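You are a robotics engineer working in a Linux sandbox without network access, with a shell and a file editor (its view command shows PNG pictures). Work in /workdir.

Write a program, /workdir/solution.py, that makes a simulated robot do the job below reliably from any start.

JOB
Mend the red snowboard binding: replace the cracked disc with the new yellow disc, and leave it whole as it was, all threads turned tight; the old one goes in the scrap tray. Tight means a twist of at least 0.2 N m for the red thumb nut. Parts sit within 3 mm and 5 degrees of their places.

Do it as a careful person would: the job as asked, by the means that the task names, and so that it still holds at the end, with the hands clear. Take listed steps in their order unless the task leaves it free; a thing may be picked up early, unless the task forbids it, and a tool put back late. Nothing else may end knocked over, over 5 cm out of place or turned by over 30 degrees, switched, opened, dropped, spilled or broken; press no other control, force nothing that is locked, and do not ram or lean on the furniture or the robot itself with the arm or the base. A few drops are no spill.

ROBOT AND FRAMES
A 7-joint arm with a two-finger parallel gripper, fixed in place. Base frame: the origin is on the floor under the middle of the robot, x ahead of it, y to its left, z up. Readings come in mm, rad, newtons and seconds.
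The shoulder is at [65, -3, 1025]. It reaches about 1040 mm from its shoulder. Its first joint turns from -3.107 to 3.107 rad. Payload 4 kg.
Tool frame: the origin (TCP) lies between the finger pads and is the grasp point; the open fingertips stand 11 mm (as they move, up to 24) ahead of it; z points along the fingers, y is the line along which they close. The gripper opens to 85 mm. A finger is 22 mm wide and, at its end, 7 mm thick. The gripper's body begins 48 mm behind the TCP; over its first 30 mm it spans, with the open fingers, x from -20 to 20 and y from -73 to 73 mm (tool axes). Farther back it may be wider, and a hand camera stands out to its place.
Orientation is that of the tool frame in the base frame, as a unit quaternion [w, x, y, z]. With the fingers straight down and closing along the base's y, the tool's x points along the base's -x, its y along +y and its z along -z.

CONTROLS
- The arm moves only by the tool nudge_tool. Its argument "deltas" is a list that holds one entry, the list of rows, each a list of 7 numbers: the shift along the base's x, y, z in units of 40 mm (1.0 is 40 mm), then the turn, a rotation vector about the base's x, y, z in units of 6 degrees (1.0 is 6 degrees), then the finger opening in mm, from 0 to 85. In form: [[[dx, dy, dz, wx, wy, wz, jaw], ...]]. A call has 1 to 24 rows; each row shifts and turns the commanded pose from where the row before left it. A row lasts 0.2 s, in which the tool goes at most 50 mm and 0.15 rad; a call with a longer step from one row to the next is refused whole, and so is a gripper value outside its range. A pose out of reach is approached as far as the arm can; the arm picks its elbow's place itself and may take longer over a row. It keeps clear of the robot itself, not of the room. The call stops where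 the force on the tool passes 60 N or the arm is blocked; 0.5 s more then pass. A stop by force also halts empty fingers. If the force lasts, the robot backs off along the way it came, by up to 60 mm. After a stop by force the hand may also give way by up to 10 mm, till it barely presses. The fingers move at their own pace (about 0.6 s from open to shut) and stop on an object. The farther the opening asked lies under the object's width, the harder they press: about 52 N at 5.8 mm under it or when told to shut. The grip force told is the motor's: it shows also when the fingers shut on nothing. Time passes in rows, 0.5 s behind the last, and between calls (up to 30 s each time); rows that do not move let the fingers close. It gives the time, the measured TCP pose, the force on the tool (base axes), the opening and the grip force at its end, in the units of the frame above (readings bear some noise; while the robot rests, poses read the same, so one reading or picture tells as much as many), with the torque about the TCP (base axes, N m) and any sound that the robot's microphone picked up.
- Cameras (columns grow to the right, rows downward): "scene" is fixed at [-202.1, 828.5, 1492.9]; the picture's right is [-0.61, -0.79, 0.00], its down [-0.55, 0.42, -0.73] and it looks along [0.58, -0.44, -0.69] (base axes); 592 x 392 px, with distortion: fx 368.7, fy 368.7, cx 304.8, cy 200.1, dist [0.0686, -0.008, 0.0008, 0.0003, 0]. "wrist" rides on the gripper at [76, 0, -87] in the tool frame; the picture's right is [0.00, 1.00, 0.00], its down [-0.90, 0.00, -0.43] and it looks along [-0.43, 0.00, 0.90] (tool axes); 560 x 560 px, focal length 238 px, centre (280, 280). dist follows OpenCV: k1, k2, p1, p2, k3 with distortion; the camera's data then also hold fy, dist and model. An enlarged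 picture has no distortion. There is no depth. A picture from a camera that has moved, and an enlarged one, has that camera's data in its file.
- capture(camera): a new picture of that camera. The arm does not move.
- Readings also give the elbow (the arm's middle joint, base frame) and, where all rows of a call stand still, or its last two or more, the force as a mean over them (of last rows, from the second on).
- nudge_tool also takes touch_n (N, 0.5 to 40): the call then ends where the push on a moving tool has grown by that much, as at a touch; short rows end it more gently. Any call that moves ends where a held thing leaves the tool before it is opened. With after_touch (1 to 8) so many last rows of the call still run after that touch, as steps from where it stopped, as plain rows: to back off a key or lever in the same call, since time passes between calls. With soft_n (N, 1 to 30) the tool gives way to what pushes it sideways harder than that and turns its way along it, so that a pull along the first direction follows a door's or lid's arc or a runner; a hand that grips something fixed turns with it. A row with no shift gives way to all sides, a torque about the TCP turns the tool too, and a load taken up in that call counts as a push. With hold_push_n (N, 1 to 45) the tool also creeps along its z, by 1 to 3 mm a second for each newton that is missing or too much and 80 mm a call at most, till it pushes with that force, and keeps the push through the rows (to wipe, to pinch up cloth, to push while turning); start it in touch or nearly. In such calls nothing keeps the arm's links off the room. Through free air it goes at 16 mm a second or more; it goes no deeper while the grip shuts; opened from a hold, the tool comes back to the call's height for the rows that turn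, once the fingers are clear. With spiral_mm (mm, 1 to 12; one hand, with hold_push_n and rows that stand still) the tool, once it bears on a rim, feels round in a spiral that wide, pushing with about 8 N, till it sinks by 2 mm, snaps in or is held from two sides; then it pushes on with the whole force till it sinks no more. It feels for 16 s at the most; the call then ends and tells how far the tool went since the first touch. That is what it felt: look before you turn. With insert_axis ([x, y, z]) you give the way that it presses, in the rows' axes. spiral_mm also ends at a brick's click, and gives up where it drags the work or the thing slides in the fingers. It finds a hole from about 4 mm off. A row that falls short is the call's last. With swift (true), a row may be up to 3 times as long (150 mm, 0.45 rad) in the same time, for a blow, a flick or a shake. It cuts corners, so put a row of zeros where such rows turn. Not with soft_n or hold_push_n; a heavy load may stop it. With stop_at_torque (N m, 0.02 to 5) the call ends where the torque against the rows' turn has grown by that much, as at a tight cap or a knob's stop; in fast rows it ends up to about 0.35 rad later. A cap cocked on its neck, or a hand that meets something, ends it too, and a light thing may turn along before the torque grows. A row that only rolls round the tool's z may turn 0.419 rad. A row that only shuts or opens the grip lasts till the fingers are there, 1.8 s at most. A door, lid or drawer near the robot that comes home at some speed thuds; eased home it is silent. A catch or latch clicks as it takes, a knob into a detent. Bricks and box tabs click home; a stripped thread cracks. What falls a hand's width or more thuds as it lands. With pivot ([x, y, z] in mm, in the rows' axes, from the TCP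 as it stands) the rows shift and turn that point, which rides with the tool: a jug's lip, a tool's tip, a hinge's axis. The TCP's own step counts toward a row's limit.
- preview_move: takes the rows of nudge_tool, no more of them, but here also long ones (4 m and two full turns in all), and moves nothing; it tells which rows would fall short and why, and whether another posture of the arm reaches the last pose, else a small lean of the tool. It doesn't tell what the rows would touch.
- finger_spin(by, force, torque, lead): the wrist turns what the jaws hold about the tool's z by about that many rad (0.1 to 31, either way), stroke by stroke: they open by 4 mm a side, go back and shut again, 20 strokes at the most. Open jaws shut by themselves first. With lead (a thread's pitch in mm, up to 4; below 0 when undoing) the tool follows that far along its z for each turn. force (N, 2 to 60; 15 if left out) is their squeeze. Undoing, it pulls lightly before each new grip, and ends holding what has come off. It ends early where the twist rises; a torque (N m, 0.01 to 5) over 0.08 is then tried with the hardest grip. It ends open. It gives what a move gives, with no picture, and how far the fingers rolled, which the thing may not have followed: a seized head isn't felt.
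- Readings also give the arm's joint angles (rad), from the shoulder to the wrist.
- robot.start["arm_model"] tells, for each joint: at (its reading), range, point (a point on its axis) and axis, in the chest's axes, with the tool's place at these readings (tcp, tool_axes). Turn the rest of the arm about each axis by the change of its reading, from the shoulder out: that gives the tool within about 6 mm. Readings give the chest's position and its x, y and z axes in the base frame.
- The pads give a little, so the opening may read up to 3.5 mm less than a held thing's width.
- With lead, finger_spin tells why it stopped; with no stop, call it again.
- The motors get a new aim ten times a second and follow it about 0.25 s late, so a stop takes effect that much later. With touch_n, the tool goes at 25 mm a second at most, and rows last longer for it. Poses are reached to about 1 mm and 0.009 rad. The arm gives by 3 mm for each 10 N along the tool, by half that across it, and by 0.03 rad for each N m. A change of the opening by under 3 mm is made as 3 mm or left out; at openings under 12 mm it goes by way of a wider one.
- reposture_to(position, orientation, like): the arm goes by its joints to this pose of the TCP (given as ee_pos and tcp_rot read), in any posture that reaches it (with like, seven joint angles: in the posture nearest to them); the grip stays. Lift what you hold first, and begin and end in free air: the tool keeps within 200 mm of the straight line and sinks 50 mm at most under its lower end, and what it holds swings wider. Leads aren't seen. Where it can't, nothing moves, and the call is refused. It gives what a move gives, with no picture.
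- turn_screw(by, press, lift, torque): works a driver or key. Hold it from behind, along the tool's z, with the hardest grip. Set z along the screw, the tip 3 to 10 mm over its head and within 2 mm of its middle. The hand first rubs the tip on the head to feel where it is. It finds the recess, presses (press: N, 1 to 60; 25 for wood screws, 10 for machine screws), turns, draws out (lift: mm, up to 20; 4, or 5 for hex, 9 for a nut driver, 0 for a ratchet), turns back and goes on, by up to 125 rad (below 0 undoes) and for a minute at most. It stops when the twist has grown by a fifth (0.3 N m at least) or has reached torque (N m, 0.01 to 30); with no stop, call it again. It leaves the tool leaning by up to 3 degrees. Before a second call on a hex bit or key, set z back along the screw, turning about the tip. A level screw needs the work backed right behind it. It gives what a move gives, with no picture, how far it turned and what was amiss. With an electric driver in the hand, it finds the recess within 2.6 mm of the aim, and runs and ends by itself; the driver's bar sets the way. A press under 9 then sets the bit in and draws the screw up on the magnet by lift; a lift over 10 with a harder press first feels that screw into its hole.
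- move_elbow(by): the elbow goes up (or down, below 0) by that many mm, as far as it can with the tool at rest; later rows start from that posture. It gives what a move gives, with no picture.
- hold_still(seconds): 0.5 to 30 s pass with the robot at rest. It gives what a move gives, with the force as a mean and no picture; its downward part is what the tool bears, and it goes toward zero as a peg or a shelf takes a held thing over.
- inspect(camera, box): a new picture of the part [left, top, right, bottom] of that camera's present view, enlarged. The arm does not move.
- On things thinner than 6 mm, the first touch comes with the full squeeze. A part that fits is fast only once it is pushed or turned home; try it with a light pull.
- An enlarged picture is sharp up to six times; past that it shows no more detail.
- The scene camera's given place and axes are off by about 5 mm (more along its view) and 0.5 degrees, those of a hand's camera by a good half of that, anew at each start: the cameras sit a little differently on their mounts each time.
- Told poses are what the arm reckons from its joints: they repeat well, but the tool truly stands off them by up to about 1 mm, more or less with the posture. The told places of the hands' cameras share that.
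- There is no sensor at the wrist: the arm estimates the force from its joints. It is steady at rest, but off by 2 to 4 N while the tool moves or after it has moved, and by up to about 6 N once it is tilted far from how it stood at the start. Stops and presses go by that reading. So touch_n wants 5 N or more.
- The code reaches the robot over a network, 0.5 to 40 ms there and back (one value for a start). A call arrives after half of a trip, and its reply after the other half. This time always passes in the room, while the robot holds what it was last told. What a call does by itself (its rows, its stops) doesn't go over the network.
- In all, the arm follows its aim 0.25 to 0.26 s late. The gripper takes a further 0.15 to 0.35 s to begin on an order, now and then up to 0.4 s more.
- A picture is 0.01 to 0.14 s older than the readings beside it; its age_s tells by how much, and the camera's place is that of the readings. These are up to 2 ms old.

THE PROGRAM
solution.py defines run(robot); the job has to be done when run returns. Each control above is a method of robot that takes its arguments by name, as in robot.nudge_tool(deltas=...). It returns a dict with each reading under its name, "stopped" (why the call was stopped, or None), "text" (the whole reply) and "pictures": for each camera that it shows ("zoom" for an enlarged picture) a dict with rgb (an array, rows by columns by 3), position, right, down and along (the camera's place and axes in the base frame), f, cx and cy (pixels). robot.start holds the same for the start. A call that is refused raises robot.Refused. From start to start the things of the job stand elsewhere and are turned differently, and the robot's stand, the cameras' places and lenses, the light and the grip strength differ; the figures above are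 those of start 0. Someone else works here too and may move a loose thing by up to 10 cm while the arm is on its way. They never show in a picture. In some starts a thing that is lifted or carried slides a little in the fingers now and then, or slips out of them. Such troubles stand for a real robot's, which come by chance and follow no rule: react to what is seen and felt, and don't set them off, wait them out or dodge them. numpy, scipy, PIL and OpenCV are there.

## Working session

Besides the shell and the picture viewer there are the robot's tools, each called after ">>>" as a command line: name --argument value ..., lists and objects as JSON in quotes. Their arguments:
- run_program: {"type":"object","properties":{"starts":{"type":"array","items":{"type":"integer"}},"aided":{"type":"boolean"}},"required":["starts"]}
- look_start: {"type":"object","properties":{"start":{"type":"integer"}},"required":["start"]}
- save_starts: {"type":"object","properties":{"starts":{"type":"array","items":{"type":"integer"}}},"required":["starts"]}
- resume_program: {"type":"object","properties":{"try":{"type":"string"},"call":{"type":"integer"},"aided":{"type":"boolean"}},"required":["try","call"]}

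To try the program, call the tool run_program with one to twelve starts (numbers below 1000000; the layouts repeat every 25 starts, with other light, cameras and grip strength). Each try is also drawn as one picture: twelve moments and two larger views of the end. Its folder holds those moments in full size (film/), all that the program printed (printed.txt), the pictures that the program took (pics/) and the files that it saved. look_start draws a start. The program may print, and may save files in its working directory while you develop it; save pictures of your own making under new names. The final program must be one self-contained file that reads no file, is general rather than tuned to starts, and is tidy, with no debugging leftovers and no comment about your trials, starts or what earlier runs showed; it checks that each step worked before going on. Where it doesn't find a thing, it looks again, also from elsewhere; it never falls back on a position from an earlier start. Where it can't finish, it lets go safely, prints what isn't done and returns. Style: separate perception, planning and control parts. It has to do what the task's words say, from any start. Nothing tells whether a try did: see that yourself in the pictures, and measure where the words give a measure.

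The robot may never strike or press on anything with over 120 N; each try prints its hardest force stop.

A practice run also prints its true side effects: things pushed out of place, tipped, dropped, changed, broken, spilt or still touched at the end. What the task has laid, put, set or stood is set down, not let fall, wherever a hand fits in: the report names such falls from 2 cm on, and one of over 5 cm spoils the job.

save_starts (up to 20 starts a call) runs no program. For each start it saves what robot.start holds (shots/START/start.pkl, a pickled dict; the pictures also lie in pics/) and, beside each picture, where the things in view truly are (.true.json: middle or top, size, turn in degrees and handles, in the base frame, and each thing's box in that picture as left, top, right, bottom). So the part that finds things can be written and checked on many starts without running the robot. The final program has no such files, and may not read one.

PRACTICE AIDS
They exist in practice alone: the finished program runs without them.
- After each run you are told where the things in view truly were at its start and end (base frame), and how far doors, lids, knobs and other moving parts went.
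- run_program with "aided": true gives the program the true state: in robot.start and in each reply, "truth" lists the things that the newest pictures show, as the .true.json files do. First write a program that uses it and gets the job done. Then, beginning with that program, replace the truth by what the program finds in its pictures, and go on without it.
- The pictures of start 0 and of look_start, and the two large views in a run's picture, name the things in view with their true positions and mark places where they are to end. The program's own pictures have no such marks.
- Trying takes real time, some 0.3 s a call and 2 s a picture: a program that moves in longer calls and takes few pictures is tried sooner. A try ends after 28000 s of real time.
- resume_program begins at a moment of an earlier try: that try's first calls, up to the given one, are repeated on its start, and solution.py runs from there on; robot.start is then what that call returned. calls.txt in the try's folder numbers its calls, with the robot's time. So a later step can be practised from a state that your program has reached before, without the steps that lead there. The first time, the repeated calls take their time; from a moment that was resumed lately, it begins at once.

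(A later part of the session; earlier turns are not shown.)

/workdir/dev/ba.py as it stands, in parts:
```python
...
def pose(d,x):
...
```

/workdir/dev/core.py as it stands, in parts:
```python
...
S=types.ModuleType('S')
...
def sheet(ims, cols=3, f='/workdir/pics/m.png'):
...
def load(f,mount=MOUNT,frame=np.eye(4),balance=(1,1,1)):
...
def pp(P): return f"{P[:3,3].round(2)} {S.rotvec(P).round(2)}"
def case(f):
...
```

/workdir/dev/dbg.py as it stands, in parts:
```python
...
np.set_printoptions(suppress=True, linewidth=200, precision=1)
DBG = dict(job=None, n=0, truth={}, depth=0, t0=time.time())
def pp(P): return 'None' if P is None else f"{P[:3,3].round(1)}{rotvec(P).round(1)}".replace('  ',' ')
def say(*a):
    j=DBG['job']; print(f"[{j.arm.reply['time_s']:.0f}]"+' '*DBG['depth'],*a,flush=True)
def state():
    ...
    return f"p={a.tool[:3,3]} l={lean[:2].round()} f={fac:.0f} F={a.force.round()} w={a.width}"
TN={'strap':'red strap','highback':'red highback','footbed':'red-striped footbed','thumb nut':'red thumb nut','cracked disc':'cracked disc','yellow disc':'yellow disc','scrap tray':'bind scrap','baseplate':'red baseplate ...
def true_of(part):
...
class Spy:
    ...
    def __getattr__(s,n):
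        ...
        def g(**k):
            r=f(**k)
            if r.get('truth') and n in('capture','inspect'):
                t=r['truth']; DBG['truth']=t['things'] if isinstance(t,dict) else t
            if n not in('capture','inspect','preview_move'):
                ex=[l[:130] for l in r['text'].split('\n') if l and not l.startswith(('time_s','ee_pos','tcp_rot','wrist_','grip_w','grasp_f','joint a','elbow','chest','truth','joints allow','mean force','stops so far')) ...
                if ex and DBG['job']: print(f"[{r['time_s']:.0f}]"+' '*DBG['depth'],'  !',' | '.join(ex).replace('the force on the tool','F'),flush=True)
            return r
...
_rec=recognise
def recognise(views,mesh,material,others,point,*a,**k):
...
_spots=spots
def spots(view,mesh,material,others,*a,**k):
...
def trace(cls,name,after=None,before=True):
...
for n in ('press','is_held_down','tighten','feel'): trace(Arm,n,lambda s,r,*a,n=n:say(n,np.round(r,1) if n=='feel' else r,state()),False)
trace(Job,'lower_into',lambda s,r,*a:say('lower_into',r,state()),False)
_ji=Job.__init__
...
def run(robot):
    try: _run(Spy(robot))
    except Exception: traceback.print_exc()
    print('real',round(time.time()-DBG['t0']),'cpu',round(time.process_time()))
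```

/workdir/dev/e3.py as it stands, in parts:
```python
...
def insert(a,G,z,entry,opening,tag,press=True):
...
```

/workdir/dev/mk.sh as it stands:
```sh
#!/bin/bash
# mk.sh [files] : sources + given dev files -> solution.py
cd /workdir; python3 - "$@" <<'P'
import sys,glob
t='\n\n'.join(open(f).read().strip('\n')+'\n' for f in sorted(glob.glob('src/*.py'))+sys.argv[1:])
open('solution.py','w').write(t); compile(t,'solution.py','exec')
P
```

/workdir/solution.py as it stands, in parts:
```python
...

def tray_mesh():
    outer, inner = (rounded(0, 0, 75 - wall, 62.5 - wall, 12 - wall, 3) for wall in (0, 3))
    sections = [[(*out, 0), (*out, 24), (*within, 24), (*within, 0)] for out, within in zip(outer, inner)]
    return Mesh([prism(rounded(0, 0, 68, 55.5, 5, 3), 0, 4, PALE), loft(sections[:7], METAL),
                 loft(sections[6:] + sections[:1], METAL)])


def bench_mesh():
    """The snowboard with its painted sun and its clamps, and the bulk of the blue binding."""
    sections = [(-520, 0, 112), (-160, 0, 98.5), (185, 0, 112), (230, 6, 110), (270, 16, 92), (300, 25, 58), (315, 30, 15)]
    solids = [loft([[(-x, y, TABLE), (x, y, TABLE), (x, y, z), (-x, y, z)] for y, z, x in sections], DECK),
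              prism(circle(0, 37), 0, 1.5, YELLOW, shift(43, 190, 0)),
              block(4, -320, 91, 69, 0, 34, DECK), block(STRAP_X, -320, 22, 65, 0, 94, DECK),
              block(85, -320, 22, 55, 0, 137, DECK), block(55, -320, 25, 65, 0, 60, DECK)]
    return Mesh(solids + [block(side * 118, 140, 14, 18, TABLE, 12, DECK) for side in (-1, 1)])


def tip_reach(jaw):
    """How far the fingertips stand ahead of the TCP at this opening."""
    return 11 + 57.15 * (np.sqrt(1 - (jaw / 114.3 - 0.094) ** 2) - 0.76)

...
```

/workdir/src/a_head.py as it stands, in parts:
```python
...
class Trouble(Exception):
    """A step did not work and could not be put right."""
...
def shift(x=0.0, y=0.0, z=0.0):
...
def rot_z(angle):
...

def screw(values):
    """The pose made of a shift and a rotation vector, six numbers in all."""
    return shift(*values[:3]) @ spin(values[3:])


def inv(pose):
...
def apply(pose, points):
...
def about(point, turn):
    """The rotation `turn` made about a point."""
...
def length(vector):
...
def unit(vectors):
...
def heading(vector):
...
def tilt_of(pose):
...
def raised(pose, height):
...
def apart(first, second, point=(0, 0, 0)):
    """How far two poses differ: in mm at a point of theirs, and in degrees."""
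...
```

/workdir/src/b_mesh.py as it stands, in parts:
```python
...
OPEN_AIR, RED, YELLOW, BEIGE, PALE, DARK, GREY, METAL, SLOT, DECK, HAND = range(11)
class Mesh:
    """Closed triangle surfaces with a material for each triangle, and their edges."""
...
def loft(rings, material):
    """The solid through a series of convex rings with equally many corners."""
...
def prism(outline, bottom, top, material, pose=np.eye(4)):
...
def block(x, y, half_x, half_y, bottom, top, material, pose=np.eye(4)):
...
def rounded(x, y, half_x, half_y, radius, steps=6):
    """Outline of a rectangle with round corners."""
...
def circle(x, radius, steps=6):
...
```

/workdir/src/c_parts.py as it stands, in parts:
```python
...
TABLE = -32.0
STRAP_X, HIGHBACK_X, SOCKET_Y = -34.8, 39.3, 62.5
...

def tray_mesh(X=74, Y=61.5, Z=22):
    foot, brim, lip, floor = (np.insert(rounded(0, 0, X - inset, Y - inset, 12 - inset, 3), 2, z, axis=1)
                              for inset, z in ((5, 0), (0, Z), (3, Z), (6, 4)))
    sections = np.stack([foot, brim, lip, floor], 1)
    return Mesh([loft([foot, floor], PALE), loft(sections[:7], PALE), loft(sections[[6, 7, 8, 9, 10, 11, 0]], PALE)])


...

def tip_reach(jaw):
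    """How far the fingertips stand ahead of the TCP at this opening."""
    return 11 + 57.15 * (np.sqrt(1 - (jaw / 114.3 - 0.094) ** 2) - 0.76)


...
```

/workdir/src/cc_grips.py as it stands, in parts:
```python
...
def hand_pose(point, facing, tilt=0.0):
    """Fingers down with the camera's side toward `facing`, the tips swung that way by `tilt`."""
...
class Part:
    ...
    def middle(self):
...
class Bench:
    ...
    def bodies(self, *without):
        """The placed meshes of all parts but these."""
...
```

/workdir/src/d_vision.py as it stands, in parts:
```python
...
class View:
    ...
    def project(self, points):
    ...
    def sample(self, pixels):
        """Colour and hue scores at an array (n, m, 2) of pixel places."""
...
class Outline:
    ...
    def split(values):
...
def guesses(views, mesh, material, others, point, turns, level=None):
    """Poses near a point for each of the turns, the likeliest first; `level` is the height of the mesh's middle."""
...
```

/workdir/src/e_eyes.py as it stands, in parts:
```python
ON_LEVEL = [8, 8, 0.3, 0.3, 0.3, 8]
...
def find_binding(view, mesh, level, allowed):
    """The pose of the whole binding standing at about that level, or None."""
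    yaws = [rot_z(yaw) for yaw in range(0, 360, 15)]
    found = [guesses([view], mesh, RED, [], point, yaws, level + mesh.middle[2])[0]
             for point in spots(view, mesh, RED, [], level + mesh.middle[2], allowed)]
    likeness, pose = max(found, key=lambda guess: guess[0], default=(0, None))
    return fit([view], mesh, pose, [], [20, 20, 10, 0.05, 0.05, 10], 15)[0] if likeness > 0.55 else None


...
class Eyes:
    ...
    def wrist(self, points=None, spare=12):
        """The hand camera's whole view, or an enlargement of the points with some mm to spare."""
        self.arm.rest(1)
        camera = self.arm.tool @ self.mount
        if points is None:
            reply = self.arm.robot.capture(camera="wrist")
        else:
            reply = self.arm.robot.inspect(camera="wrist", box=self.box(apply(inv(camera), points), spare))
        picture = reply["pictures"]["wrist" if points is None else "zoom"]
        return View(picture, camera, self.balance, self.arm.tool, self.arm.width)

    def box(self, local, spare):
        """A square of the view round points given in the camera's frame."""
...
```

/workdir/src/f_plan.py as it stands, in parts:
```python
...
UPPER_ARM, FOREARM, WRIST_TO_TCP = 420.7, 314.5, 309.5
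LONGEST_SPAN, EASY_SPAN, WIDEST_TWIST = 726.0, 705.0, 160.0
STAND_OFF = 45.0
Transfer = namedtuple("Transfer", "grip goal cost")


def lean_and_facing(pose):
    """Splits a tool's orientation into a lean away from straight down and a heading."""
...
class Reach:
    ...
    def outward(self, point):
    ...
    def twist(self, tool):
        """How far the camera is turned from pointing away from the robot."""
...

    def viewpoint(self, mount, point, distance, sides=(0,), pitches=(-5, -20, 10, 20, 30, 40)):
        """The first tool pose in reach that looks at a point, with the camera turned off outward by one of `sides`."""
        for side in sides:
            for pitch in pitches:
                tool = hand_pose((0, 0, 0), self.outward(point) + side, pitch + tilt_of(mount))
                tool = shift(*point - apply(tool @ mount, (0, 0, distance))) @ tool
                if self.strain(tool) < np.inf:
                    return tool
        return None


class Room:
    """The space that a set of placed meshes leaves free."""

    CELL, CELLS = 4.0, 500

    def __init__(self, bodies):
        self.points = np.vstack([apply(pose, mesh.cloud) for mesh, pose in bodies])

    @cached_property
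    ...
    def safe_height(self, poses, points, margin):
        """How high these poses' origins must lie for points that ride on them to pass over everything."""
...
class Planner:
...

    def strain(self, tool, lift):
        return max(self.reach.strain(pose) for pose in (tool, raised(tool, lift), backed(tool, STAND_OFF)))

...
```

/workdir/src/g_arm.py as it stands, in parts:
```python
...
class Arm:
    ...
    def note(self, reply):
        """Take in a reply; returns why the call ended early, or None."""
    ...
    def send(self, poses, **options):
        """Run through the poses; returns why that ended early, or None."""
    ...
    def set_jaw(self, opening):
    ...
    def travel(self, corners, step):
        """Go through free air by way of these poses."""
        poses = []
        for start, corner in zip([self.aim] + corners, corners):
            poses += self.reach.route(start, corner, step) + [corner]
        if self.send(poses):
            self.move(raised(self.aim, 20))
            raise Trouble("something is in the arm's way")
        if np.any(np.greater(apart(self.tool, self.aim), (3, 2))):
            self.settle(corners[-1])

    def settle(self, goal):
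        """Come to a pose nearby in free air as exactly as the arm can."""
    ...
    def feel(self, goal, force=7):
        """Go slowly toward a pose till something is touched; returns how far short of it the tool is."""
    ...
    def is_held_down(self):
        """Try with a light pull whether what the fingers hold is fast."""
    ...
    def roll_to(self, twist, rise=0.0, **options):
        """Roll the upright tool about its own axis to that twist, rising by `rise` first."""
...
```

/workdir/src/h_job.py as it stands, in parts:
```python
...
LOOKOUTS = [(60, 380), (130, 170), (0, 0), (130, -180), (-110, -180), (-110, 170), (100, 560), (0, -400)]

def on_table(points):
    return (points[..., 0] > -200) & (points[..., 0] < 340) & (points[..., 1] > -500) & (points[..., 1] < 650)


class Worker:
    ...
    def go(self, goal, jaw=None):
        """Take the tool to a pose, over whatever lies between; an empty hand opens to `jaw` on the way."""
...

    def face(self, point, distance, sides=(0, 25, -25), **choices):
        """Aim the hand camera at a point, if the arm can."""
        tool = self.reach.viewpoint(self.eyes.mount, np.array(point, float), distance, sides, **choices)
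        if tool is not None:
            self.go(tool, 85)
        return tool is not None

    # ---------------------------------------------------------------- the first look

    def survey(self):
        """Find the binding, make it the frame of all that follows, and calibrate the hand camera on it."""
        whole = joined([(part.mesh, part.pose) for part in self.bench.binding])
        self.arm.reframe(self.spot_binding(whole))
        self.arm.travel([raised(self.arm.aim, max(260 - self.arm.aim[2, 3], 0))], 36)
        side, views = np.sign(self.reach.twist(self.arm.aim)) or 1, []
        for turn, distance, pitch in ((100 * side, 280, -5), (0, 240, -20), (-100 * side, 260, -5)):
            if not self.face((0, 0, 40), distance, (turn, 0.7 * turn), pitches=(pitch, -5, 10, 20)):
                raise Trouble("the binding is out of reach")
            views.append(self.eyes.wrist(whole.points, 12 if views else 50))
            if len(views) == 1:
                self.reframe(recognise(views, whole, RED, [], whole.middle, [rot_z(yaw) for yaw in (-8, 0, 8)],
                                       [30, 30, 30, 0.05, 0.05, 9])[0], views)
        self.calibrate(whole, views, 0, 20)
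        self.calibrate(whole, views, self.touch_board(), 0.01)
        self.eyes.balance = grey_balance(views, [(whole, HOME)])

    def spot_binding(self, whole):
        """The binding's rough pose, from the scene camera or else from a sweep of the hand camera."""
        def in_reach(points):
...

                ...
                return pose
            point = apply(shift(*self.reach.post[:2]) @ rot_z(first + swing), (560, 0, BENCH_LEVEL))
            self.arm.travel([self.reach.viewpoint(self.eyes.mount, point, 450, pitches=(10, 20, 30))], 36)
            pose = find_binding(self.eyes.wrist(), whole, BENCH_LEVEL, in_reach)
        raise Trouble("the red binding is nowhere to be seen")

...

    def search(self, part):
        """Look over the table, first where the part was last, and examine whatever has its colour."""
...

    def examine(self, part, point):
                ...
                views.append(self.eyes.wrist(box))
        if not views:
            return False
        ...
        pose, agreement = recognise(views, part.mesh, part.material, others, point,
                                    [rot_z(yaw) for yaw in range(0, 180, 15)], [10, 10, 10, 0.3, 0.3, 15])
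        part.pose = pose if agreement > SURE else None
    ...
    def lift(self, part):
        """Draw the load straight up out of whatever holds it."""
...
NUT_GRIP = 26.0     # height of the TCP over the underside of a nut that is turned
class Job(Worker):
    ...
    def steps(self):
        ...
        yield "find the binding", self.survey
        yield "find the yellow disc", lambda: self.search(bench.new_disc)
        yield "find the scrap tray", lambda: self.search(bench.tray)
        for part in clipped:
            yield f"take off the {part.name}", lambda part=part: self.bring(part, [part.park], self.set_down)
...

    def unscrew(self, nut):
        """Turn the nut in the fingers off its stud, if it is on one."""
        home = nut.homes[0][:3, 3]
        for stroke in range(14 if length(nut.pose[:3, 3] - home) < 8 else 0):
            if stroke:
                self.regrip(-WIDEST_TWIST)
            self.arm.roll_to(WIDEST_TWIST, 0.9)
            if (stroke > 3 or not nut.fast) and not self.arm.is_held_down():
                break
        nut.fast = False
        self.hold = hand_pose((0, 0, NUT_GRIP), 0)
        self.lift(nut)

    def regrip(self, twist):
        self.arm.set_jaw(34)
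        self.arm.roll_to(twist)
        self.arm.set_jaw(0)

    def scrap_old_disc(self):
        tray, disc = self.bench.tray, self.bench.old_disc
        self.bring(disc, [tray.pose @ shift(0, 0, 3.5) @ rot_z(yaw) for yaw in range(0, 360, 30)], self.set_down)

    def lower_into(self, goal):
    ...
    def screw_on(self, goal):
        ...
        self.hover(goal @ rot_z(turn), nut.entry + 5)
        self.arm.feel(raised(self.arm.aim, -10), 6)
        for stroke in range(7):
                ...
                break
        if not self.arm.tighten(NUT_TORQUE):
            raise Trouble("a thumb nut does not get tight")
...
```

View /workdir/pics/m.png

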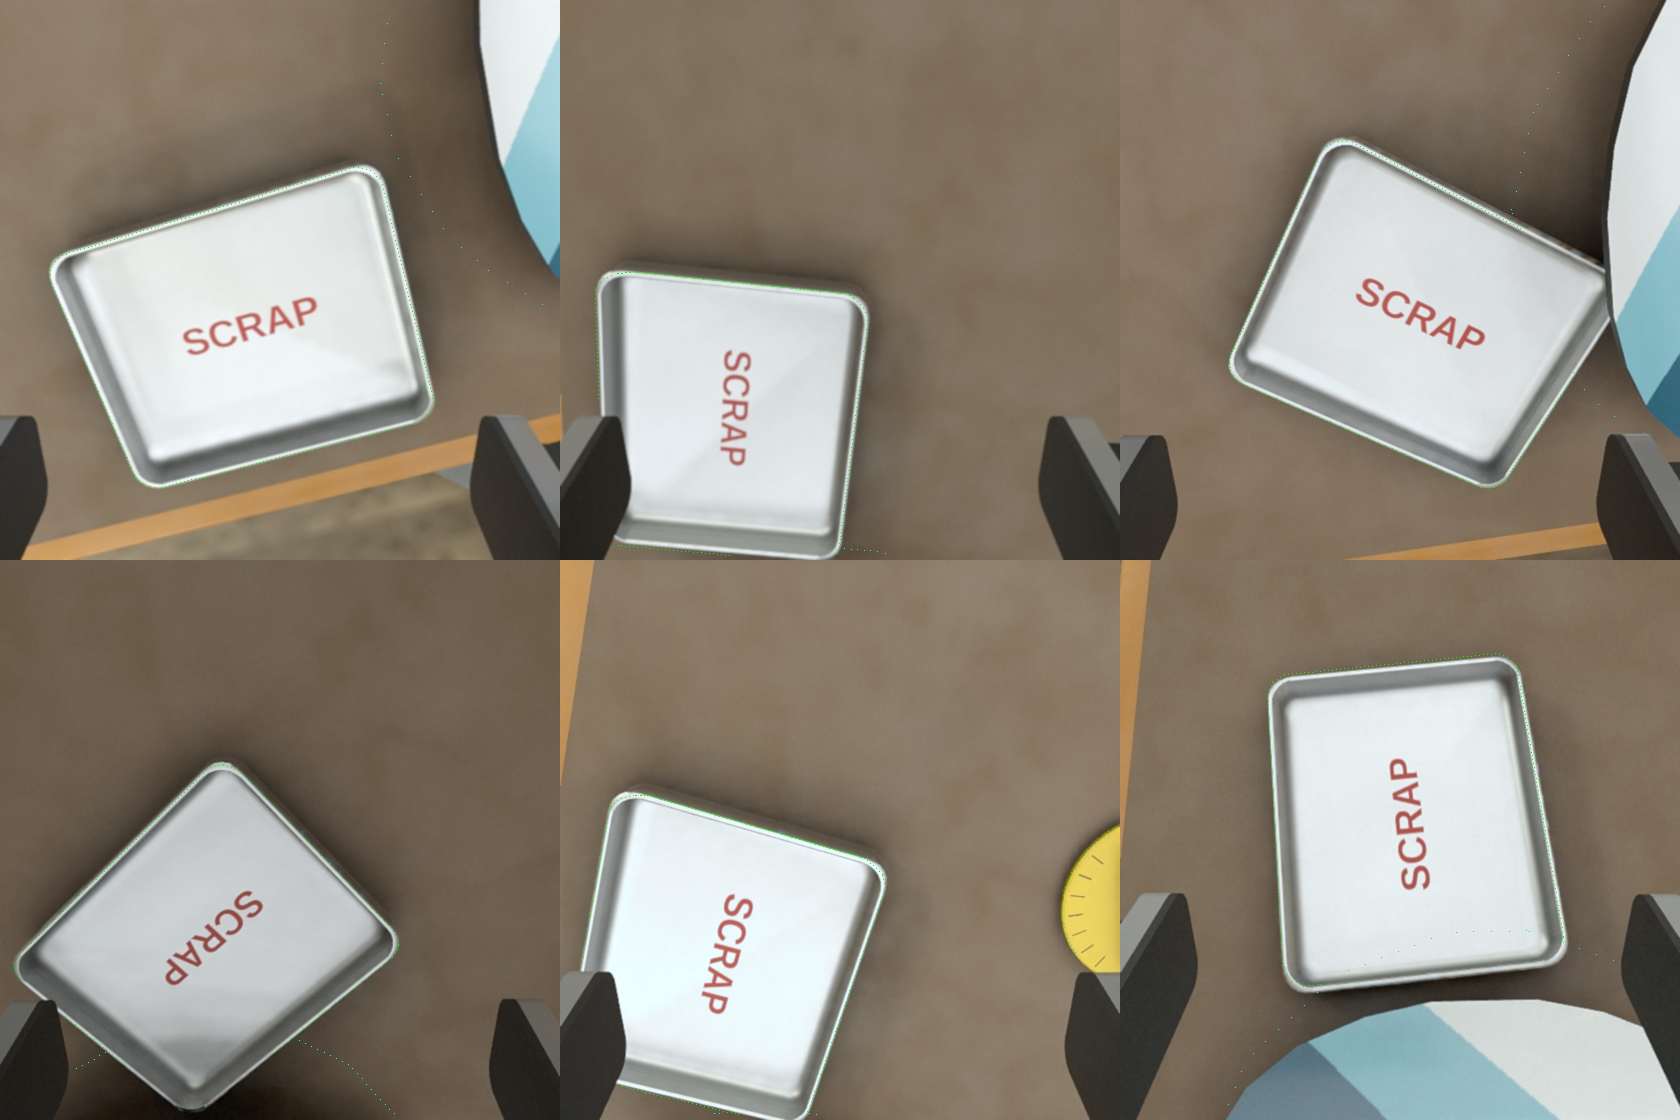

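```bash
cd /workdir/dev; cat > t6.py <<'E'
from core import *
def ortho(v,z,x0,x1,y0,y1,s=1.0):
    X,Y=np.meshgrid(np.arange(x1,x0,-1/s),np.arange(y1,y0,-1/s),indexing='ij'); P=np.stack([X,Y,np.full_like(X,z)],-1)
    return np.clip(v.sample(v.project(P))[...,:3],0,255)
V=[case(f'/workdir/runs/017_start2/{n}_spots.pkl')['V'][0] for n in ('007','012','015','017','022')]
ims=[]
for z,(a,b) in ((10,(0,2)),(22,(0,2)),(34,(0,2)),(0,(1,3))):
    im=np.ascontiguousarray(((ortho(V[a],z,-170,170,90,370,2)+ortho(V[b],z,-170,170,90,370,2))/2).astype(np.uint8))
    for y in range(100,370,50): cv2.line(im,(int((370-y)*2),0),(int((370-y)*2),680),(255,0,255),1); cv2.putText(im,str(y),(int((370-y)*2),12),0,.45,(0,255,0))
    for x in range(-150,170,50): cv2.line(im,(0,int((170-x)*2)),(560,int((170-x)*2)),(255,0,255),1); cv2.putText(im,str(x),(0,int((170-x)*2)),0,.45,(0,255,0))
    ims.append(im)
sheet(ims[:3],3); print([v.pose[:3,3].round() for v in V])
for k in (0,2,3,6,8,11):
    for f in sorted(glob.glob(f'/workdir/runs/017_start{k}/*.pkl')):
        d=pickle.load(open(f,'rb')); t=[x for x in d['truth'] or [] if x['name']=='leaflet']
        if t: print(k,S.apply(S.inv(d['frame']),t[0]['centre']).round(),t[0]['yaw']-S.heading(d['frame'][:3,0]),t[0].get('size')); break
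E
python3 t6.py
```

```text
[array([ 82., 399., 359.]), array([ 58., 513., 356.]), array([160., 182., 359.]), array([-86., 187., 360.]), array([ -81., -189.,  359.])]
0 [366. 146.  99.] -92.31699365191915 [420.0, 193.0, 265.0]
2 [297.  -2. 102.] -81.20309308192867 [420.0, 193.0, 265.0]
3 [345. 187. 105.] -88.26056422887642 [420.0, 193.0, 265.0]
6 [368. 143. 107.] -96.90371318867273 [420.0, 193.0, 265.0]
8 [362.   5. 104.] -77.96576927930094 [420.0, 193.0, 265.0]
11 [370.  52. 108.] -103.82859311642346 [420.0, 193.0, 265.0]
```

View /workdir/pics/m.png

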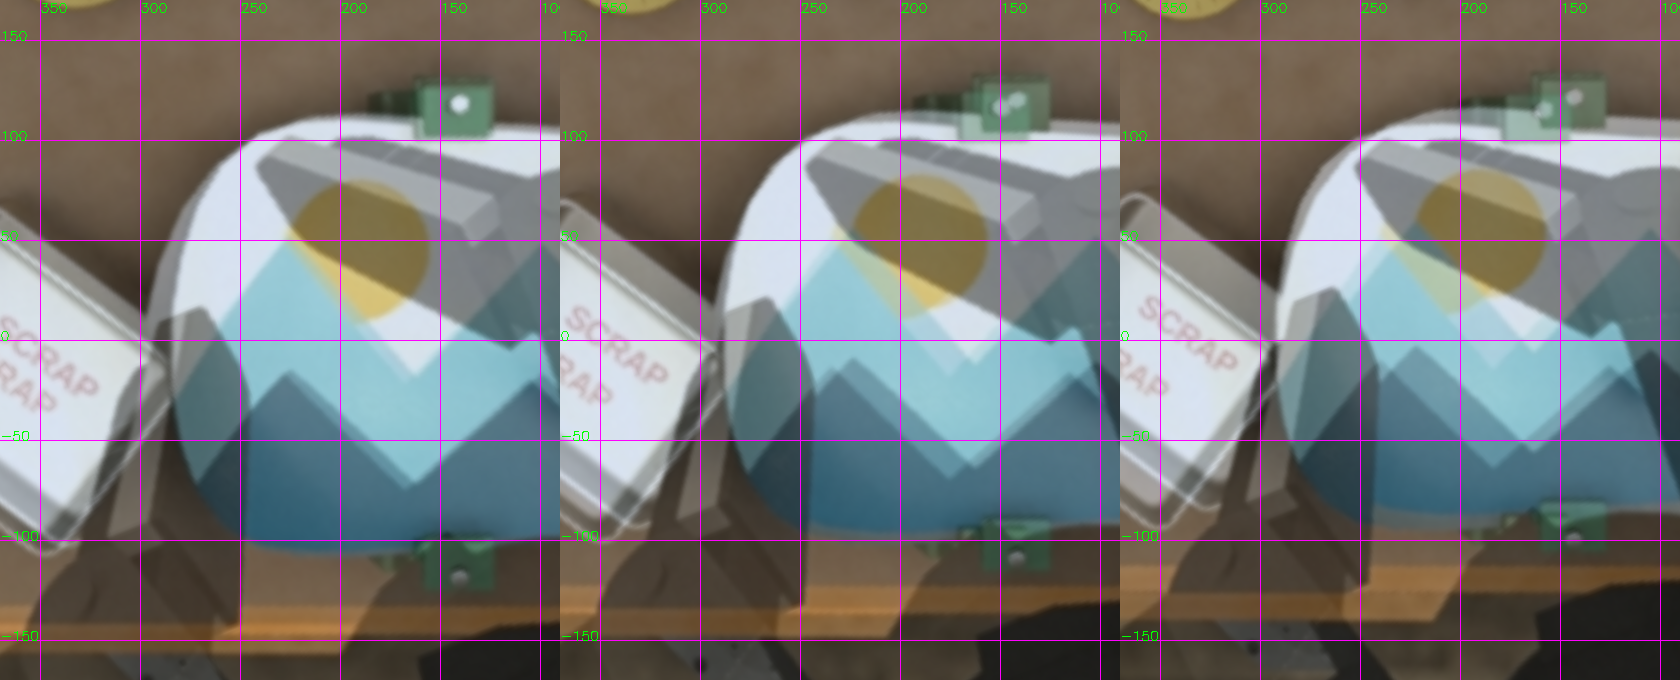

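```bash
cd /workdir; cat > dev/ed.py <<'E'
def sub(p,a,b):
    p='/workdir/'+p; t=open(p).read(); assert t.count(a)==1,(p,a,t.count(a)); open(p,'w').write(t.replace(a,b))
def between(p,a,b,new):
    p='/workdir/'+p; t=open(p).read(); i=t.index(a); j=t.index(b,i) if b else len(t); open(p,'w').write(t[:i]+new+t[j:])
E
cd dev; python3 - <<'E'
from ed import *
between('src/c_parts.py','def tray_mesh','def tip_reach','''def tray_mesh():
    """The tray with its walls drawn in, since only its brim makes a sharp outline."""
    foot, brim, lip, floor = (np.insert(rounded(0, 0, 75 - inset, 62.5 - inset, radius, 3), 2, z, axis=1)
                              for inset, radius, z in ((15, 4, 0), (0, 12, 23.5), (3, 9, 23.5), (14, 4, 4)))
    sections = np.stack([foot, brim, lip, floor], 1)
    return Mesh([loft([foot, floor], PALE), loft(sections[:7], PALE), loft(sections[[6, 7, 8, 9, 10, 11, 0]], PALE)])


def bench_mesh():
    """The snowboard with its painted sun and its clamps, and the bulk of the blue binding."""
    nose = np.array([(0, 0, 98.5), (160, 0, 100), (345, 0, 110), (380, 5, 109), (410, 14, 98), (435, 24, 68), (452, 36, 15)])
    sections = np.vstack([nose[:0:-1] * (-1, 1, 1), nose]) - (160, 0, 0)
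    solids = [loft([[(-x, y, z - 10), (x, y, z - 10), (x, y, z), (-x, y, z)] for y, z, x in sections], DECK),
              prism(circle(0, 37), 0, 1.5, YELLOW, shift(44, 190, 0)),
              block(4, -320, 91, 69, 0, 34, DECK), block(STRAP_X, -320, 22, 65, 0, 94, DECK),
              block(85, -320, 22, 55, 0, 137, DECK), block(55, -320, 25, 65, 0, 60, DECK)]
    return Mesh(solids + [block(x, y, 16, 18, TABLE, 12, DECK) for x in (-116, 116) for y in (141, -461)])


''')
between('src/f_plan.py','    def viewpoint','class Room','''    def elbow_sag(self, tool, elbow):
        """How far the elbow lies under the highest place it could have."""
        axis = unit(apply(tool, (0, 0, -WRIST_TO_TCP)) - self.post)
        spoke = elbow - self.post - axis * (axis @ (elbow - self.post))
        return length(spoke) * length(axis[:2]) - spoke[2]

    def viewpoints(self, mount, point, distance, angles):
        """Tool poses in reach that look at a point; an angle is the camera's turn off outward and its pitch."""
        for side, pitch in angles:
            tool = hand_pose((0, 0, 0), self.outward(point) + side, pitch + tilt_of(mount))
            tool = shift(*point - apply(tool @ mount, (0, 0, distance))) @ tool
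            if self.strain(tool) < np.inf:
                yield tool


''')
sub('src/f_plan.py','''    def strain(self, tool, lift):''','''    def viewpoint(self, mount, point, distance, angles, load=None):
        """The first pose in reach that looks at a point and keeps clear of things and of the card behind them."""
        room, hand = Room(self.bench.bodies(load)), self.hand(85)[::5]
        for farther in (0, 40, 80):
            for tool in self.reach.viewpoints(mount, point, distance + farther, angles):
                x, _, z = apply(tool, hand).T
                if room.safe_height([tool], hand, 20) == -np.inf and np.all(x < CARD_FOOT + CARD_LEAN * (z - TABLE)):
                    return tool
        return None

    def strain(self, tool, lift):''')
sub('src/f_plan.py','STAND_OFF = 45.0\n','STAND_OFF = 45.0\nCARD_FOOT, CARD_LEAN = 180.0, 0.55\n')
sub('src/g_arm.py','''        if np.any(np.greater(apart(self.tool, self.aim), (3, 2))):''','''        sag = self.reach.elbow_sag(self.tool, apply(inv(self.frame), self.reply["elbow"]))
        if sag > 30:
            self.note(self.robot.move_elbow(by=float(sag - 5)))
        if np.any(np.greater(apart(self.tool, self.aim), (3, 2))):''')
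between('src/h_job.py','    def face(','    # ---------------------------------------------------------------- the first','''    def face(self, point, distance, angles=STRAIGHT_ON):
        """Aim the hand camera at a point, if the arm can."""
        tool = self.planner.viewpoint(self.eyes.mount, np.array(point, float), distance, angles, self.load)
        if tool is not None:
            self.go(tool, 85)
        return tool is not None

''')
sub('src/h_job.py','''

def on_table''','''STRAIGHT_ON = [(0, -5), (0, -20), (0, 10), (0, 20), (0, 30)]
FROM_ASIDE = np.array([(55, -20), (55, 12), (40, 15), (25, 20), (15, 25), (10, 30)])


def on_table''')
sub('src/h_job.py','(turn, 0.7 * turn), pitches=(pitch, -5, 10, 20)):','[(turn, pitch), (turn, -5), (0.7 * turn, 5)]):')
sub('src/h_job.py','''            self.arm.travel([self.reach.viewpoint(self.eyes.mount, point, 450, pitches=(10, 20, 30))], 36)
''','''            self.arm.travel(list(self.reach.viewpoints(self.eyes.mount, point, 450, [(0, 10), (0, 20)]))[:1], 36)
''')
between('src/h_job.py','    def search(','        if not views:','''    def sweep(self, part):
        """Look over the table, first where a part was last; yields the spots that have its colour."""
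        last, tried = np.array(LOOKOUTS[0]) if part.pose is None else part.middle[:2], []
        part.pose, part.fast = None, False
        for place in [last] + sorted(LOOKOUTS, key=lambda place: length(last - place)):
            if self.face((*place, 0), 360):
                others = self.bench.bodies(self.load)
                for point in spots(self.eyes.wrist(), part.mesh, part.material, others, -10, on_table):
                    if all(length(point - other) > 15 for other in tried):
                        tried.append(point)
                        yield point

    def find_tray(self):
        tray = self.bench.tray
        for point in self.sweep(tray):
            view = self.eyes.wrist([point], 1.5 * tray.mesh.radius)
            pose, agreement = recognise([view], tray.mesh, PALE, self.bench.bodies(), point, yaws(180),
                                        ON_LEVEL, TABLE + tray.mesh.middle[2])
            if agreement > 0.55:
                tray.pose = pose
                return
        raise Trouble("the scrap tray is nowhere to be found")

    def search(self, part):
        if not any(self.examine(part, point) for point in self.sweep(part)):
            raise Trouble(f"the {part.name} is nowhere to be found")

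    def examine(self, part, point):
        """Look at a spot from two sides and see whether the part lies there."""
        views = []
        for side in (-1, 1) if self.reach.twist(self.arm.aim) < 0 else (1, -1):
            if self.face(point, 190 + part.mesh.radius, FROM_ASIDE * (side, 1)):
                views.append(self.eyes.wrist([point], part.mesh.radius + 25))
''')
sub('src/h_job.py','[rot_z(yaw) for yaw in range(0, 180, 15)], [10, 10, 10, 0.3, 0.3, 15])','yaws(180), [10, 10, 10, 0.3, 0.3, 15])')
sub('src/h_job.py','''        yield "find the yellow disc", lambda: self.search(bench.new_disc)
        yield "find the scrap tray", lambda: self.search(bench.tray)
''','''        yield "find the scrap tray", self.find_tray
        yield "find the yellow disc", lambda: self.search(bench.new_disc)
''')
sub('src/e_eyes.py','''    yaws = [rot_z(yaw) for yaw in range(0, 360, 15)]
    found = [guesses([view], mesh, RED, [], point, yaws, level''','''    found = [guesses([view], mesh, RED, [], point, yaws(360), level''')
sub('src/a_head.py','def screw(values):','''def yaws(period, step=15):
    return [rot_z(yaw) for yaw in range(0, period, step)]


def screw(values):''')
sub('src/e_eyes.py','''self.box(apply(inv(camera), points), spare))''','''self.box(apply(inv(camera), points), spare))''')
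# debug harness: log to a file
sub('dev/dbg.py',"DBG = dict(","LOG=open('log.txt','w')\nDBG = dict(")
t=open('/workdir/dev/dbg.py').read().replace("flush=True)","flush=True,file=LOG)").replace("traceback.print_exc()","traceback.print_exc(); traceback.print_exc(file=LOG)").replace("'stops so far'))]","'stops so far'))]; ex=[l.split('; the commanded')[0].replace('changed by as much as was asked','touch') for l in ex]")
t=t.replace("trace(Job,'lower_into'","""def _tr(s,r,*a):
    sag=s.reach.elbow_sag(s.tool,apply(inv(s.frame),s.reply['elbow']))
    if sag>20: say('sag',round(sag),np.degrees(s.reply['joint angles']).round(),state())
trace(Arm,'travel',_tr,False)
trace(Worker,'find_tray',lambda s,r:say('tray',pp(s.bench.tray.pose),true_of(s.bench.tray)))
trace(Job,'lower_into'""").replace("            if n not in('capture'","            if n=='move_elbow': say('move_elbow',k,np.degrees(r['joint angles']).round())\n            if n not in('capture'").replace("'scrap tray':'bind scrap'","'scrap tray':'bind scrap'")
open('/workdir/dev/dbg.py','w').write(t)
E
cat > t5.py <<'E'
from core import *
C=[case(f'/workdir/runs/017_start{k}/{n}_rec.pkl') for k,n in ((0,'008'),(0,'014'),(2,'008'),(2,'014'),(3,'015'),(6,'008'),(8,'010'),(8,'014'),(11,'008'),(11,'013'),(0,'009'),(2,'023'),(3,'024'))]
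for d in C:
    b=d['bench']; out=[]
    for v in d['V']:
        P,a=S.recognise([v],b.tray.mesh,S.PALE,b.bodies(b.tray),d['point'],S.yaws(180),S.ON_LEVEL,-32+b.tray.mesh.middle[2]); out.append(f'{pp(P)} {a:.2f}')
    print(*out,sep='   ')
E
python3 t5.py
```

```text
[-73.65 400.25 -32.15] [-0.01 -0.36 90.06] 0.98   [-73.2  400.05 -32.61] [-0.36  0.26 90.05] 0.95
[-80.96 400.4  -31.96] [-0.17  0.08 90.04] 0.72   [-73.01 400.45 -32.05] [-0.13 -0.07 90.1 ] 0.97
[-28.07 365.16 -32.51] [-0.05 -0.31 53.31] 0.98   [-27.79 364.3  -32.58] [ 0.16  0.03 53.46] 0.87
[-28.01 364.38 -32.5 ] [ 0.18  0.09 53.46] 0.86   [-31.5  360.54 -32.09] [-0.09 -0.09 53.51] 0.81
[-75.39 398.82 -32.35] [-0.42  0.29 90.01] 0.97   [-75.38 394.82 -32.12] [-0.15 -0.27 89.99] 0.85
[-27.61 372.35 -32.32] [ 0.21  0.11 95.03] 0.98   [-28.15 373.59 -32.74] [ 0.54  0.17 95.14] 0.96
[-72.42 399.03 -32.59] [-0.24  0.21 90.14] 0.97   [-73.17 399.82 -32.21] [ 0.1  -0.09 90.01] 0.97
[-71.93 398.72 -32.69] [-0.05  0.37 89.77] 0.95   [-71.91 400.   -32.23] [-0.3  -0.09 89.89] 0.96
[-70.35 401.45 -32.79] [-0.04 -0.23 89.97] 0.96   [-69.8  400.5  -32.68] [ 0.51  0.69 89.94] 0.96
[-70.34 400.91 -32.58] [-0.56 -0.11 89.83] 0.97   [-69.28 400.18 -32.6 ] [-0.    0.56 89.73] 0.94
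[363.28 192.75 -31.98] [-0.   -0.04 11.11] 0.10   [381.1  131.43 -32.  ] [-0.04  0.02 30.31] 0.16
[ 364.31 -141.07  -32.  ] [-0.   -0.01 96.  ] 0.50   [361.55 -81.86 -32.01] [-0.01 -0.01 95.18] 0.50
[366.97  29.88 -31.99] [-0.01  0.01 94.44] 0.28   [361.69  59.47 -32.  ] [-0.02  0.07 93.32] 0.45
```

```bash
cd /workdir/dev; python3 - <<'E'
from ed import *
sub('src/h_job.py','if agreement > 0.55:\n                tray.pose','if agreement > 0.62 and on_table(pose[:3, 3]):\n                tray.pose')
between('src/h_job.py','    def unscrew(','    def scrap_old_disc','''    def unscrew(self, nut):
        """Turn the nut in the fingers off its stud, if it is on one."""
        if length(nut.pose[:3, 3] - nut.homes[0][:3, 3]) < 8:
            self.hold = hand_pose((0, 0, NUT_GRIP), 0)
            for stroke in range(14):
                if stroke:
                    self.regrip(-WIDEST_TWIST)
                self.arm.roll_to(WIDEST_TWIST, 0.9)
                if (stroke > 4 or not nut.fast) and not self.arm.is_held_down():
                    break
            nut.fast = False
        self.lift(nut)

    def regrip(self, twist, point=None):
        """Open, roll back, and shut on the nut again, there or with the TCP at `point`."""
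        self.arm.set_jaw(34)
        if point is not None:
            self.arm.settle(hand_pose(point, lean_and_facing(self.arm.aim)[1]))
        self.arm.roll_to(twist)
        self.arm.set_jaw(0)

''')
between('src/h_job.py','        self.arm.feel(raised(self.arm.aim, -10), 6)','        if not self.arm.tighten','''        self.arm.feel(raised(goal @ rot_z(turn), nut.entry - 3) @ self.hold, 6)
        start = raised(self.arm.aim, -1.5)
        self.arm.send([about(goal[:3, 3], rot_z(-turned)) @ start for turned in np.arange(0, 2 * WIDEST_TWIST + 1, 8)])
        for stroke in range(6):
            self.regrip(WIDEST_TWIST, None if stroke else apply(goal, (0, 0, nut.entry - 0.5 + NUT_GRIP)))
            if self.arm.roll_to(-WIDEST_TWIST, -0.9, stop_at_torque=0.3):
                break
''')
E
cd ..; dev/mk.sh dev/dbg.py
```

```text
(no output)
```

>>> run_program --starts '[0,2,5,6,8,11]' --aided true

```text
start 0: the program ran to its end; ended at 593 s after 354 calls; force stops 0; side effects: none; picture: runs/018_start0/film.png
truly, at the start (base frame, mm): red baseplate middle [452.0, 353.0, 788.0], turned -45.0 degrees; yellow disc middle [465.0, 607.0, 748.0], turned -120.0 degrees; red-striped footbed middle [452.0, 353.0, 792.0], turned -45.0 degrees; red highback middle [497.0, 398.0, 849.0], turned -45.0 degrees; red strap middle [424.0, 325.0, 829.0], turned -45.0 degrees; cracked disc middle [449.0, 350.0, 781.0], turned -45.0 degrees; bind scrap top [113.0, 580.0, 744.0], turned -45.0 degrees; scrap tray middle [113.0, 580.0, 752.0], turned -45.0 degrees
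truly, at the end (base frame, mm): red baseplate middle [452.0, 353.0, 788.0], turned -45.0 degrees; yellow disc middle [448.0, 350.0, 781.0], turned 135.0 degrees; red thumb nut middle [576.0, 232.0, 777.0], turned 36.0 degrees; red thumb nut middle [467.0, 368.0, 794.0], turned -140.0 degrees; red-striped footbed middle [356.0, 448.0, 786.0], turned -45.0 degrees; red highback middle [502.0, 177.0, 815.0], turned -45.0 degrees; red strap middle [612.0, 287.0, 811.0], turned -45.0 degrees; cracked disc middle [113.0, 580.0, 752.0], turned -15.0 degrees; bind scrap top [113.0, 580.0, 744.0], turned -45.0 degrees; blue strap middle [651.0, 99.0, 829.0], turned -45.0 degrees; blue-striped footbed middle [678.0, 127.0, 792.0], turned -45.0 degrees; blue baseplate middle [678.0, 127.0, 788.0], turned -45.0 degrees; green disc middle [675.0, 124.0, 781.0], turned -45.0 degrees; leaflet middle [618.0, 708.0, 873.0], turned -47.0 degrees; scrap tray middle [113.0, 580.0, 752.0], turned -45.0 degrees
Stopped: the thumb nut lies where the hand cannot take it. Not done: tighten a thumb nut; click the footbed home; click the highback home; click the strap home; check the mended binding.
real 1389 cpu 22

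start 2: the program ran to its end; ended at 579 s after 323 calls; force stops 0; side effects: none; picture: runs/018_start2/film.png
truly, at the start (base frame, mm): red baseplate middle [346.0, 388.0, 788.0], turned -45.0 degrees; yellow disc middle [268.0, 772.0, 748.0], turned 26.0 degrees; red-striped footbed middle [346.0, 389.0, 792.0], turned -45.0 degrees; red highback middle [391.0, 434.0, 849.0], turned -45.0 degrees; red strap middle [318.0, 361.0, 829.0], turned -45.0 degrees; cracked disc middle [343.0, 385.0, 781.0], turned -45.0 degrees; bind scrap top [66.0, 624.0, 744.0], turned -82.0 degrees
truly, at the end (base frame, mm): red baseplate middle [346.0, 388.0, 788.0], turned -45.0 degrees; yellow disc middle [342.0, 385.0, 781.0], turned -45.0 degrees; red thumb nut middle [472.0, 268.0, 777.0], turned 40.0 degrees; red thumb nut middle [361.0, 403.0, 794.0], turned -172.0 degrees; red-striped footbed middle [250.0, 483.0, 786.0], turned -45.0 degrees; red highback middle [398.0, 213.0, 815.0], turned -44.0 degrees; red strap middle [506.0, 325.0, 811.0], turned -45.0 degrees; cracked disc middle [67.0, 624.0, 752.0], turned 9.0 degrees; bind scrap top [66.0, 624.0, 744.0], turned -82.0 degrees; blue highback middle [617.0, 207.0, 849.0], turned -45.0 degrees; blue strap middle [544.0, 134.0, 829.0], turned -45.0 degrees; blue-striped footbed middle [572.0, 162.0, 792.0], turned -45.0 degrees; blue baseplate middle [572.0, 162.0, 788.0], turned -45.0 degrees; green disc middle [569.0, 159.0, 781.0], turned -45.0 degrees; scrap tray middle [66.0, 624.0, 752.0], turned -82.0 degrees; leaflet middle [757.0, 508.0, 873.0], turned -20.0 degrees
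Stopped: the thumb nut lies where the hand cannot take it. Not done: tighten a thumb nut; click the footbed home; click the highback home; click the strap home; check the mended binding.
real 1386 cpu 21

start 5: the program ran to its end; ended at 436 s after 262 calls; force stops 0; side effects: none; picture: runs/018_start5/film.png
truly, at the start (base frame, mm): red baseplate middle [381.0, 494.0, 788.0], turned -45.0 degrees; yellow disc middle [213.0, 836.0, 748.0], turned 109.0 degrees; red-striped footbed middle [381.0, 495.0, 792.0], turned -45.0 degrees; red highback middle [426.0, 540.0, 849.0], turned -45.0 degrees; red strap middle [353.0, 467.0, 829.0], turned -45.0 degrees; cracked disc middle [378.0, 492.0, 781.0], turned -45.0 degrees; bind scrap top [42.0, 721.0, 744.0], turned -45.0 degrees; blue strap middle [580.0, 241.0, 829.0], turned -45.0 degrees; blue-striped footbed middle [608.0, 268.0, 792.0], turned -45.0 degrees; blue highback middle [653.0, 313.0, 849.0], turned -45.0 degrees; green disc middle [605.0, 265.0, 781.0], turned -45.0 degrees; blue baseplate middle [607.0, 268.0, 788.0], turned -45.0 degrees
truly, at the end (base frame, mm): red baseplate middle [381.0, 494.0, 788.0], turned -45.0 degrees; yellow disc middle [379.0, 491.0, 781.0], turned 135.0 degrees; red thumb nut middle [505.0, 371.0, 777.0], turned 46.0 degrees; red thumb nut middle [462.0, 414.0, 777.0], turned 37.0 degrees; red-striped footbed middle [287.0, 591.0, 786.0], turned -45.0 degrees; red highback middle [429.0, 319.0, 815.0], turned -45.0 degrees; red strap middle [541.0, 427.0, 811.0], turned -45.0 degrees; cracked disc middle [42.0, 722.0, 752.0], turned 15.0 degrees; bind scrap top [42.0, 721.0, 744.0], turned -45.0 degrees; blue strap middle [580.0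, 241.0, 829.0], turned -45.0 degrees; blue-striped footbed middle [608.0, 268.0, 792.0], turned -45.0 degrees; blue baseplate middle [607.0, 268.0, 788.0], turned -45.0 degrees; green disc middle [605.0, 265.0, 781.0], turned -45.0 degrees; blue highback middle [653.0, 313.0, 849.0], turned -45.0 degrees; leaflet middle [492.0, 891.0, 873.0], turned -50.0 degrees; scrap tray middle [42.0, 721.0, 752.0], turned -45.0 degrees
Stopped: the thumb nut lies where the hand cannot take it. Not done: tighten a thumb nut; tighten a thumb nut; click the footbed home; click the highback home; click the strap home; check the mended binding.
real 1036 cpu 20

start 6: the program ran to its end; ended at 594 s after 328 calls; force stops 0; side effects: none; picture: runs/018_start6/film.png
truly, at the start (base frame, mm): red baseplate middle [487.0, 459.0, 788.0], turned -45.0 degrees; yellow disc middle [380.0, 792.0, 748.0], turned -98.0 degrees; red-striped footbed middle [487.0, 459.0, 792.0], turned -45.0 degrees; red highback middle [532.0, 504.0, 849.0], turned -45.0 degrees; red strap middle [460.0, 431.0, 829.0], turned -45.0 degrees; cracked disc middle [484.0, 456.0, 781.0], turned -45.0 degrees; bind scrap top [204.0, 701.0, 744.0], turned 140.0 degrees
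truly, at the end (base frame, mm): red baseplate middle [487.0, 459.0, 788.0], turned -45.0 degrees; yellow disc middle [484.0, 456.0, 781.0], turned -45.0 degrees; red thumb nut middle [610.0, 335.0, 777.0], turned 37.0 degrees; red thumb nut middle [502.0, 474.0, 794.0], turned -170.0 degrees; red-striped footbed middle [392.0, 556.0, 786.0], turned -45.0 degrees; red highback middle [535.0, 284.0, 815.0], turned -45.0 degrees; red strap middle [648.0, 392.0, 811.0], turned -45.0 degrees; cracked disc middle [202.0, 704.0, 752.0], turned -10.0 degrees; bind scrap top [204.0, 701.0, 744.0], turned 140.0 degrees; blue highback middle [759.0, 278.0, 849.0], turned -45.0 degrees; blue strap middle [686.0, 205.0, 829.0], turned -45.0 degrees; blue-striped footbed middle [714.0, 233.0, 792.0], turned -45.0 degrees; blue baseplate middle [713.0, 233.0, 788.0], turned -45.0 degrees; green disc middle [711.0, 230.0, 781.0], turned -45.0 degrees; leaflet middle [648.0, 815.0, 873.0], turned -52.0 degrees; scrap tray middle [204.0, 701.0, 752.0], turned 140.0 degrees
Stopped: the thumb nut lies where the hand cannot take it. Not done: tighten a thumb nut; click the footbed home; click the highback home; click the strap home; check the mended binding.
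real 1329 cpu 21

start 8: the program ran to its end; ended at 438 s after 273 calls; force stops 0; side effects: none; picture: runs/018_start8/film.png
truly, at the start (base frame, mm): red baseplate middle [452.0, 424.0, 788.0], turned -45.0 degrees; yellow disc middle [265.0, 786.0, 748.0], turned 152.0 degrees; red-striped footbed middle [452.0, 424.0, 792.0], turned -45.0 degrees; red highback middle [497.0, 469.0, 849.0], turned -45.0 degrees; red strap middle [424.0, 396.0, 829.0], turned -45.0 degrees; cracked disc middle [449.0, 421.0, 781.0], turned -45.0 degrees; bind scrap top [113.0, 651.0, 744.0], turned -45.0 degrees
truly, at the end (base frame, mm): red baseplate middle [452.0, 424.0, 788.0], turned -45.0 degrees; yellow disc middle [448.0, 421.0, 781.0], turned 135.0 degrees; red thumb nut middle [577.0, 302.0, 777.0], turned 43.0 degrees; red thumb nut middle [535.0, 343.0, 777.0], turned 43.0 degrees; red-striped footbed middle [356.0, 520.0, 786.0], turned -45.0 degrees; red highback middle [502.0, 248.0, 815.0], turned -45.0 degrees; red strap middle [612.0, 358.0, 811.0], turned -45.0 degrees; blue strap middle [651.0, 170.0, 829.0], turned -45.0 degrees; blue-striped footbed middle [678.0, 198.0, 792.0], turned -45.0 degrees; green disc middle [675.0, 195.0, 781.0], turned -45.0 degrees; blue baseplate middle [678.0, 197.0, 788.0], turned -45.0 degrees; blue highback middle [723.0, 243.0, 849.0], turned -45.0 degrees; leaflet middle [704.0, 683.0, 873.0], turned -33.0 degrees; scrap tray middle [113.0, 651.0, 752.0], turned -45.0 degrees
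Stopped: the thumb nut lies where the hand cannot take it. Not done: tighten a thumb nut; tighten a thumb nut; click the footbed home; click the highback home; click the strap home; check the mended binding.
real 1012 cpu 21

start 11: the program ran to its end; ended at 450 s after 268 calls; force stops 0; side effects: none; picture: runs/018_start11/film.png
truly, at the start (base frame, mm): red baseplate middle [452.0, 494.0, 788.0], turned -45.0 degrees; yellow disc middle [259.0, 832.0, 748.0], turned 171.0 degrees; red-striped footbed middle [452.0, 495.0, 792.0], turned -45.0 degrees; red highback middle [497.0, 540.0, 849.0], turned -45.0 degrees; red strap middle [424.0, 467.0, 829.0], turned -45.0 degrees; cracked disc middle [449.0, 492.0, 781.0], turned -45.0 degrees; bind scrap top [113.0, 721.0, 744.0], turned -45.0 degrees; scrap tray middle [113.0, 721.0, 752.0], turned -45.0 degrees
truly, at the end (base frame, mm): red baseplate middle [452.0, 494.0, 788.0], turned -45.0 degrees; yellow disc middle [449.0, 491.0, 781.0], turned 135.0 degrees; red thumb nut middle [578.0, 374.0, 777.0], turned 44.0 degrees; red thumb nut middle [535.0, 416.0, 777.0], turned 41.0 degrees; red-striped footbed middle [355.0, 590.0, 786.0], turned -45.0 degrees; red highback middle [506.0, 319.0, 815.0], turned -45.0 degrees; red strap middle [612.0, 430.0, 811.0], turned -45.0 degrees; cracked disc middle [114.0, 722.0, 752.0], turned -14.0 degrees; bind scrap top [113.0, 721.0, 744.0], turned -45.0 degrees; blue strap middle [650.0, 241.0, 829.0], turned -45.0 degrees; blue-striped footbed middle [678.0, 268.0, 792.0], turned -45.0 degrees; green disc middle [675.0, 265.0, 781.0], turned -45.0 degrees; blue baseplate middle [678.0, 268.0, 788.0], turned -45.0 degrees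; blue highback middle [723.0, 314.0, 849.0], turned -45.0 degrees; leaflet middle [670.0, 795.0, 873.0], turned -59.0 degrees; scrap tray middle [113.0, 721.0, 752.0], turned -45.0 degrees
Stopped: the thumb nut lies where the hand cannot take it. Not done: tighten a thumb nut; tighten a thumb nut; click the footbed home; click the highback home; click the strap home; check the mended binding.
real 1052 cpu 19
```

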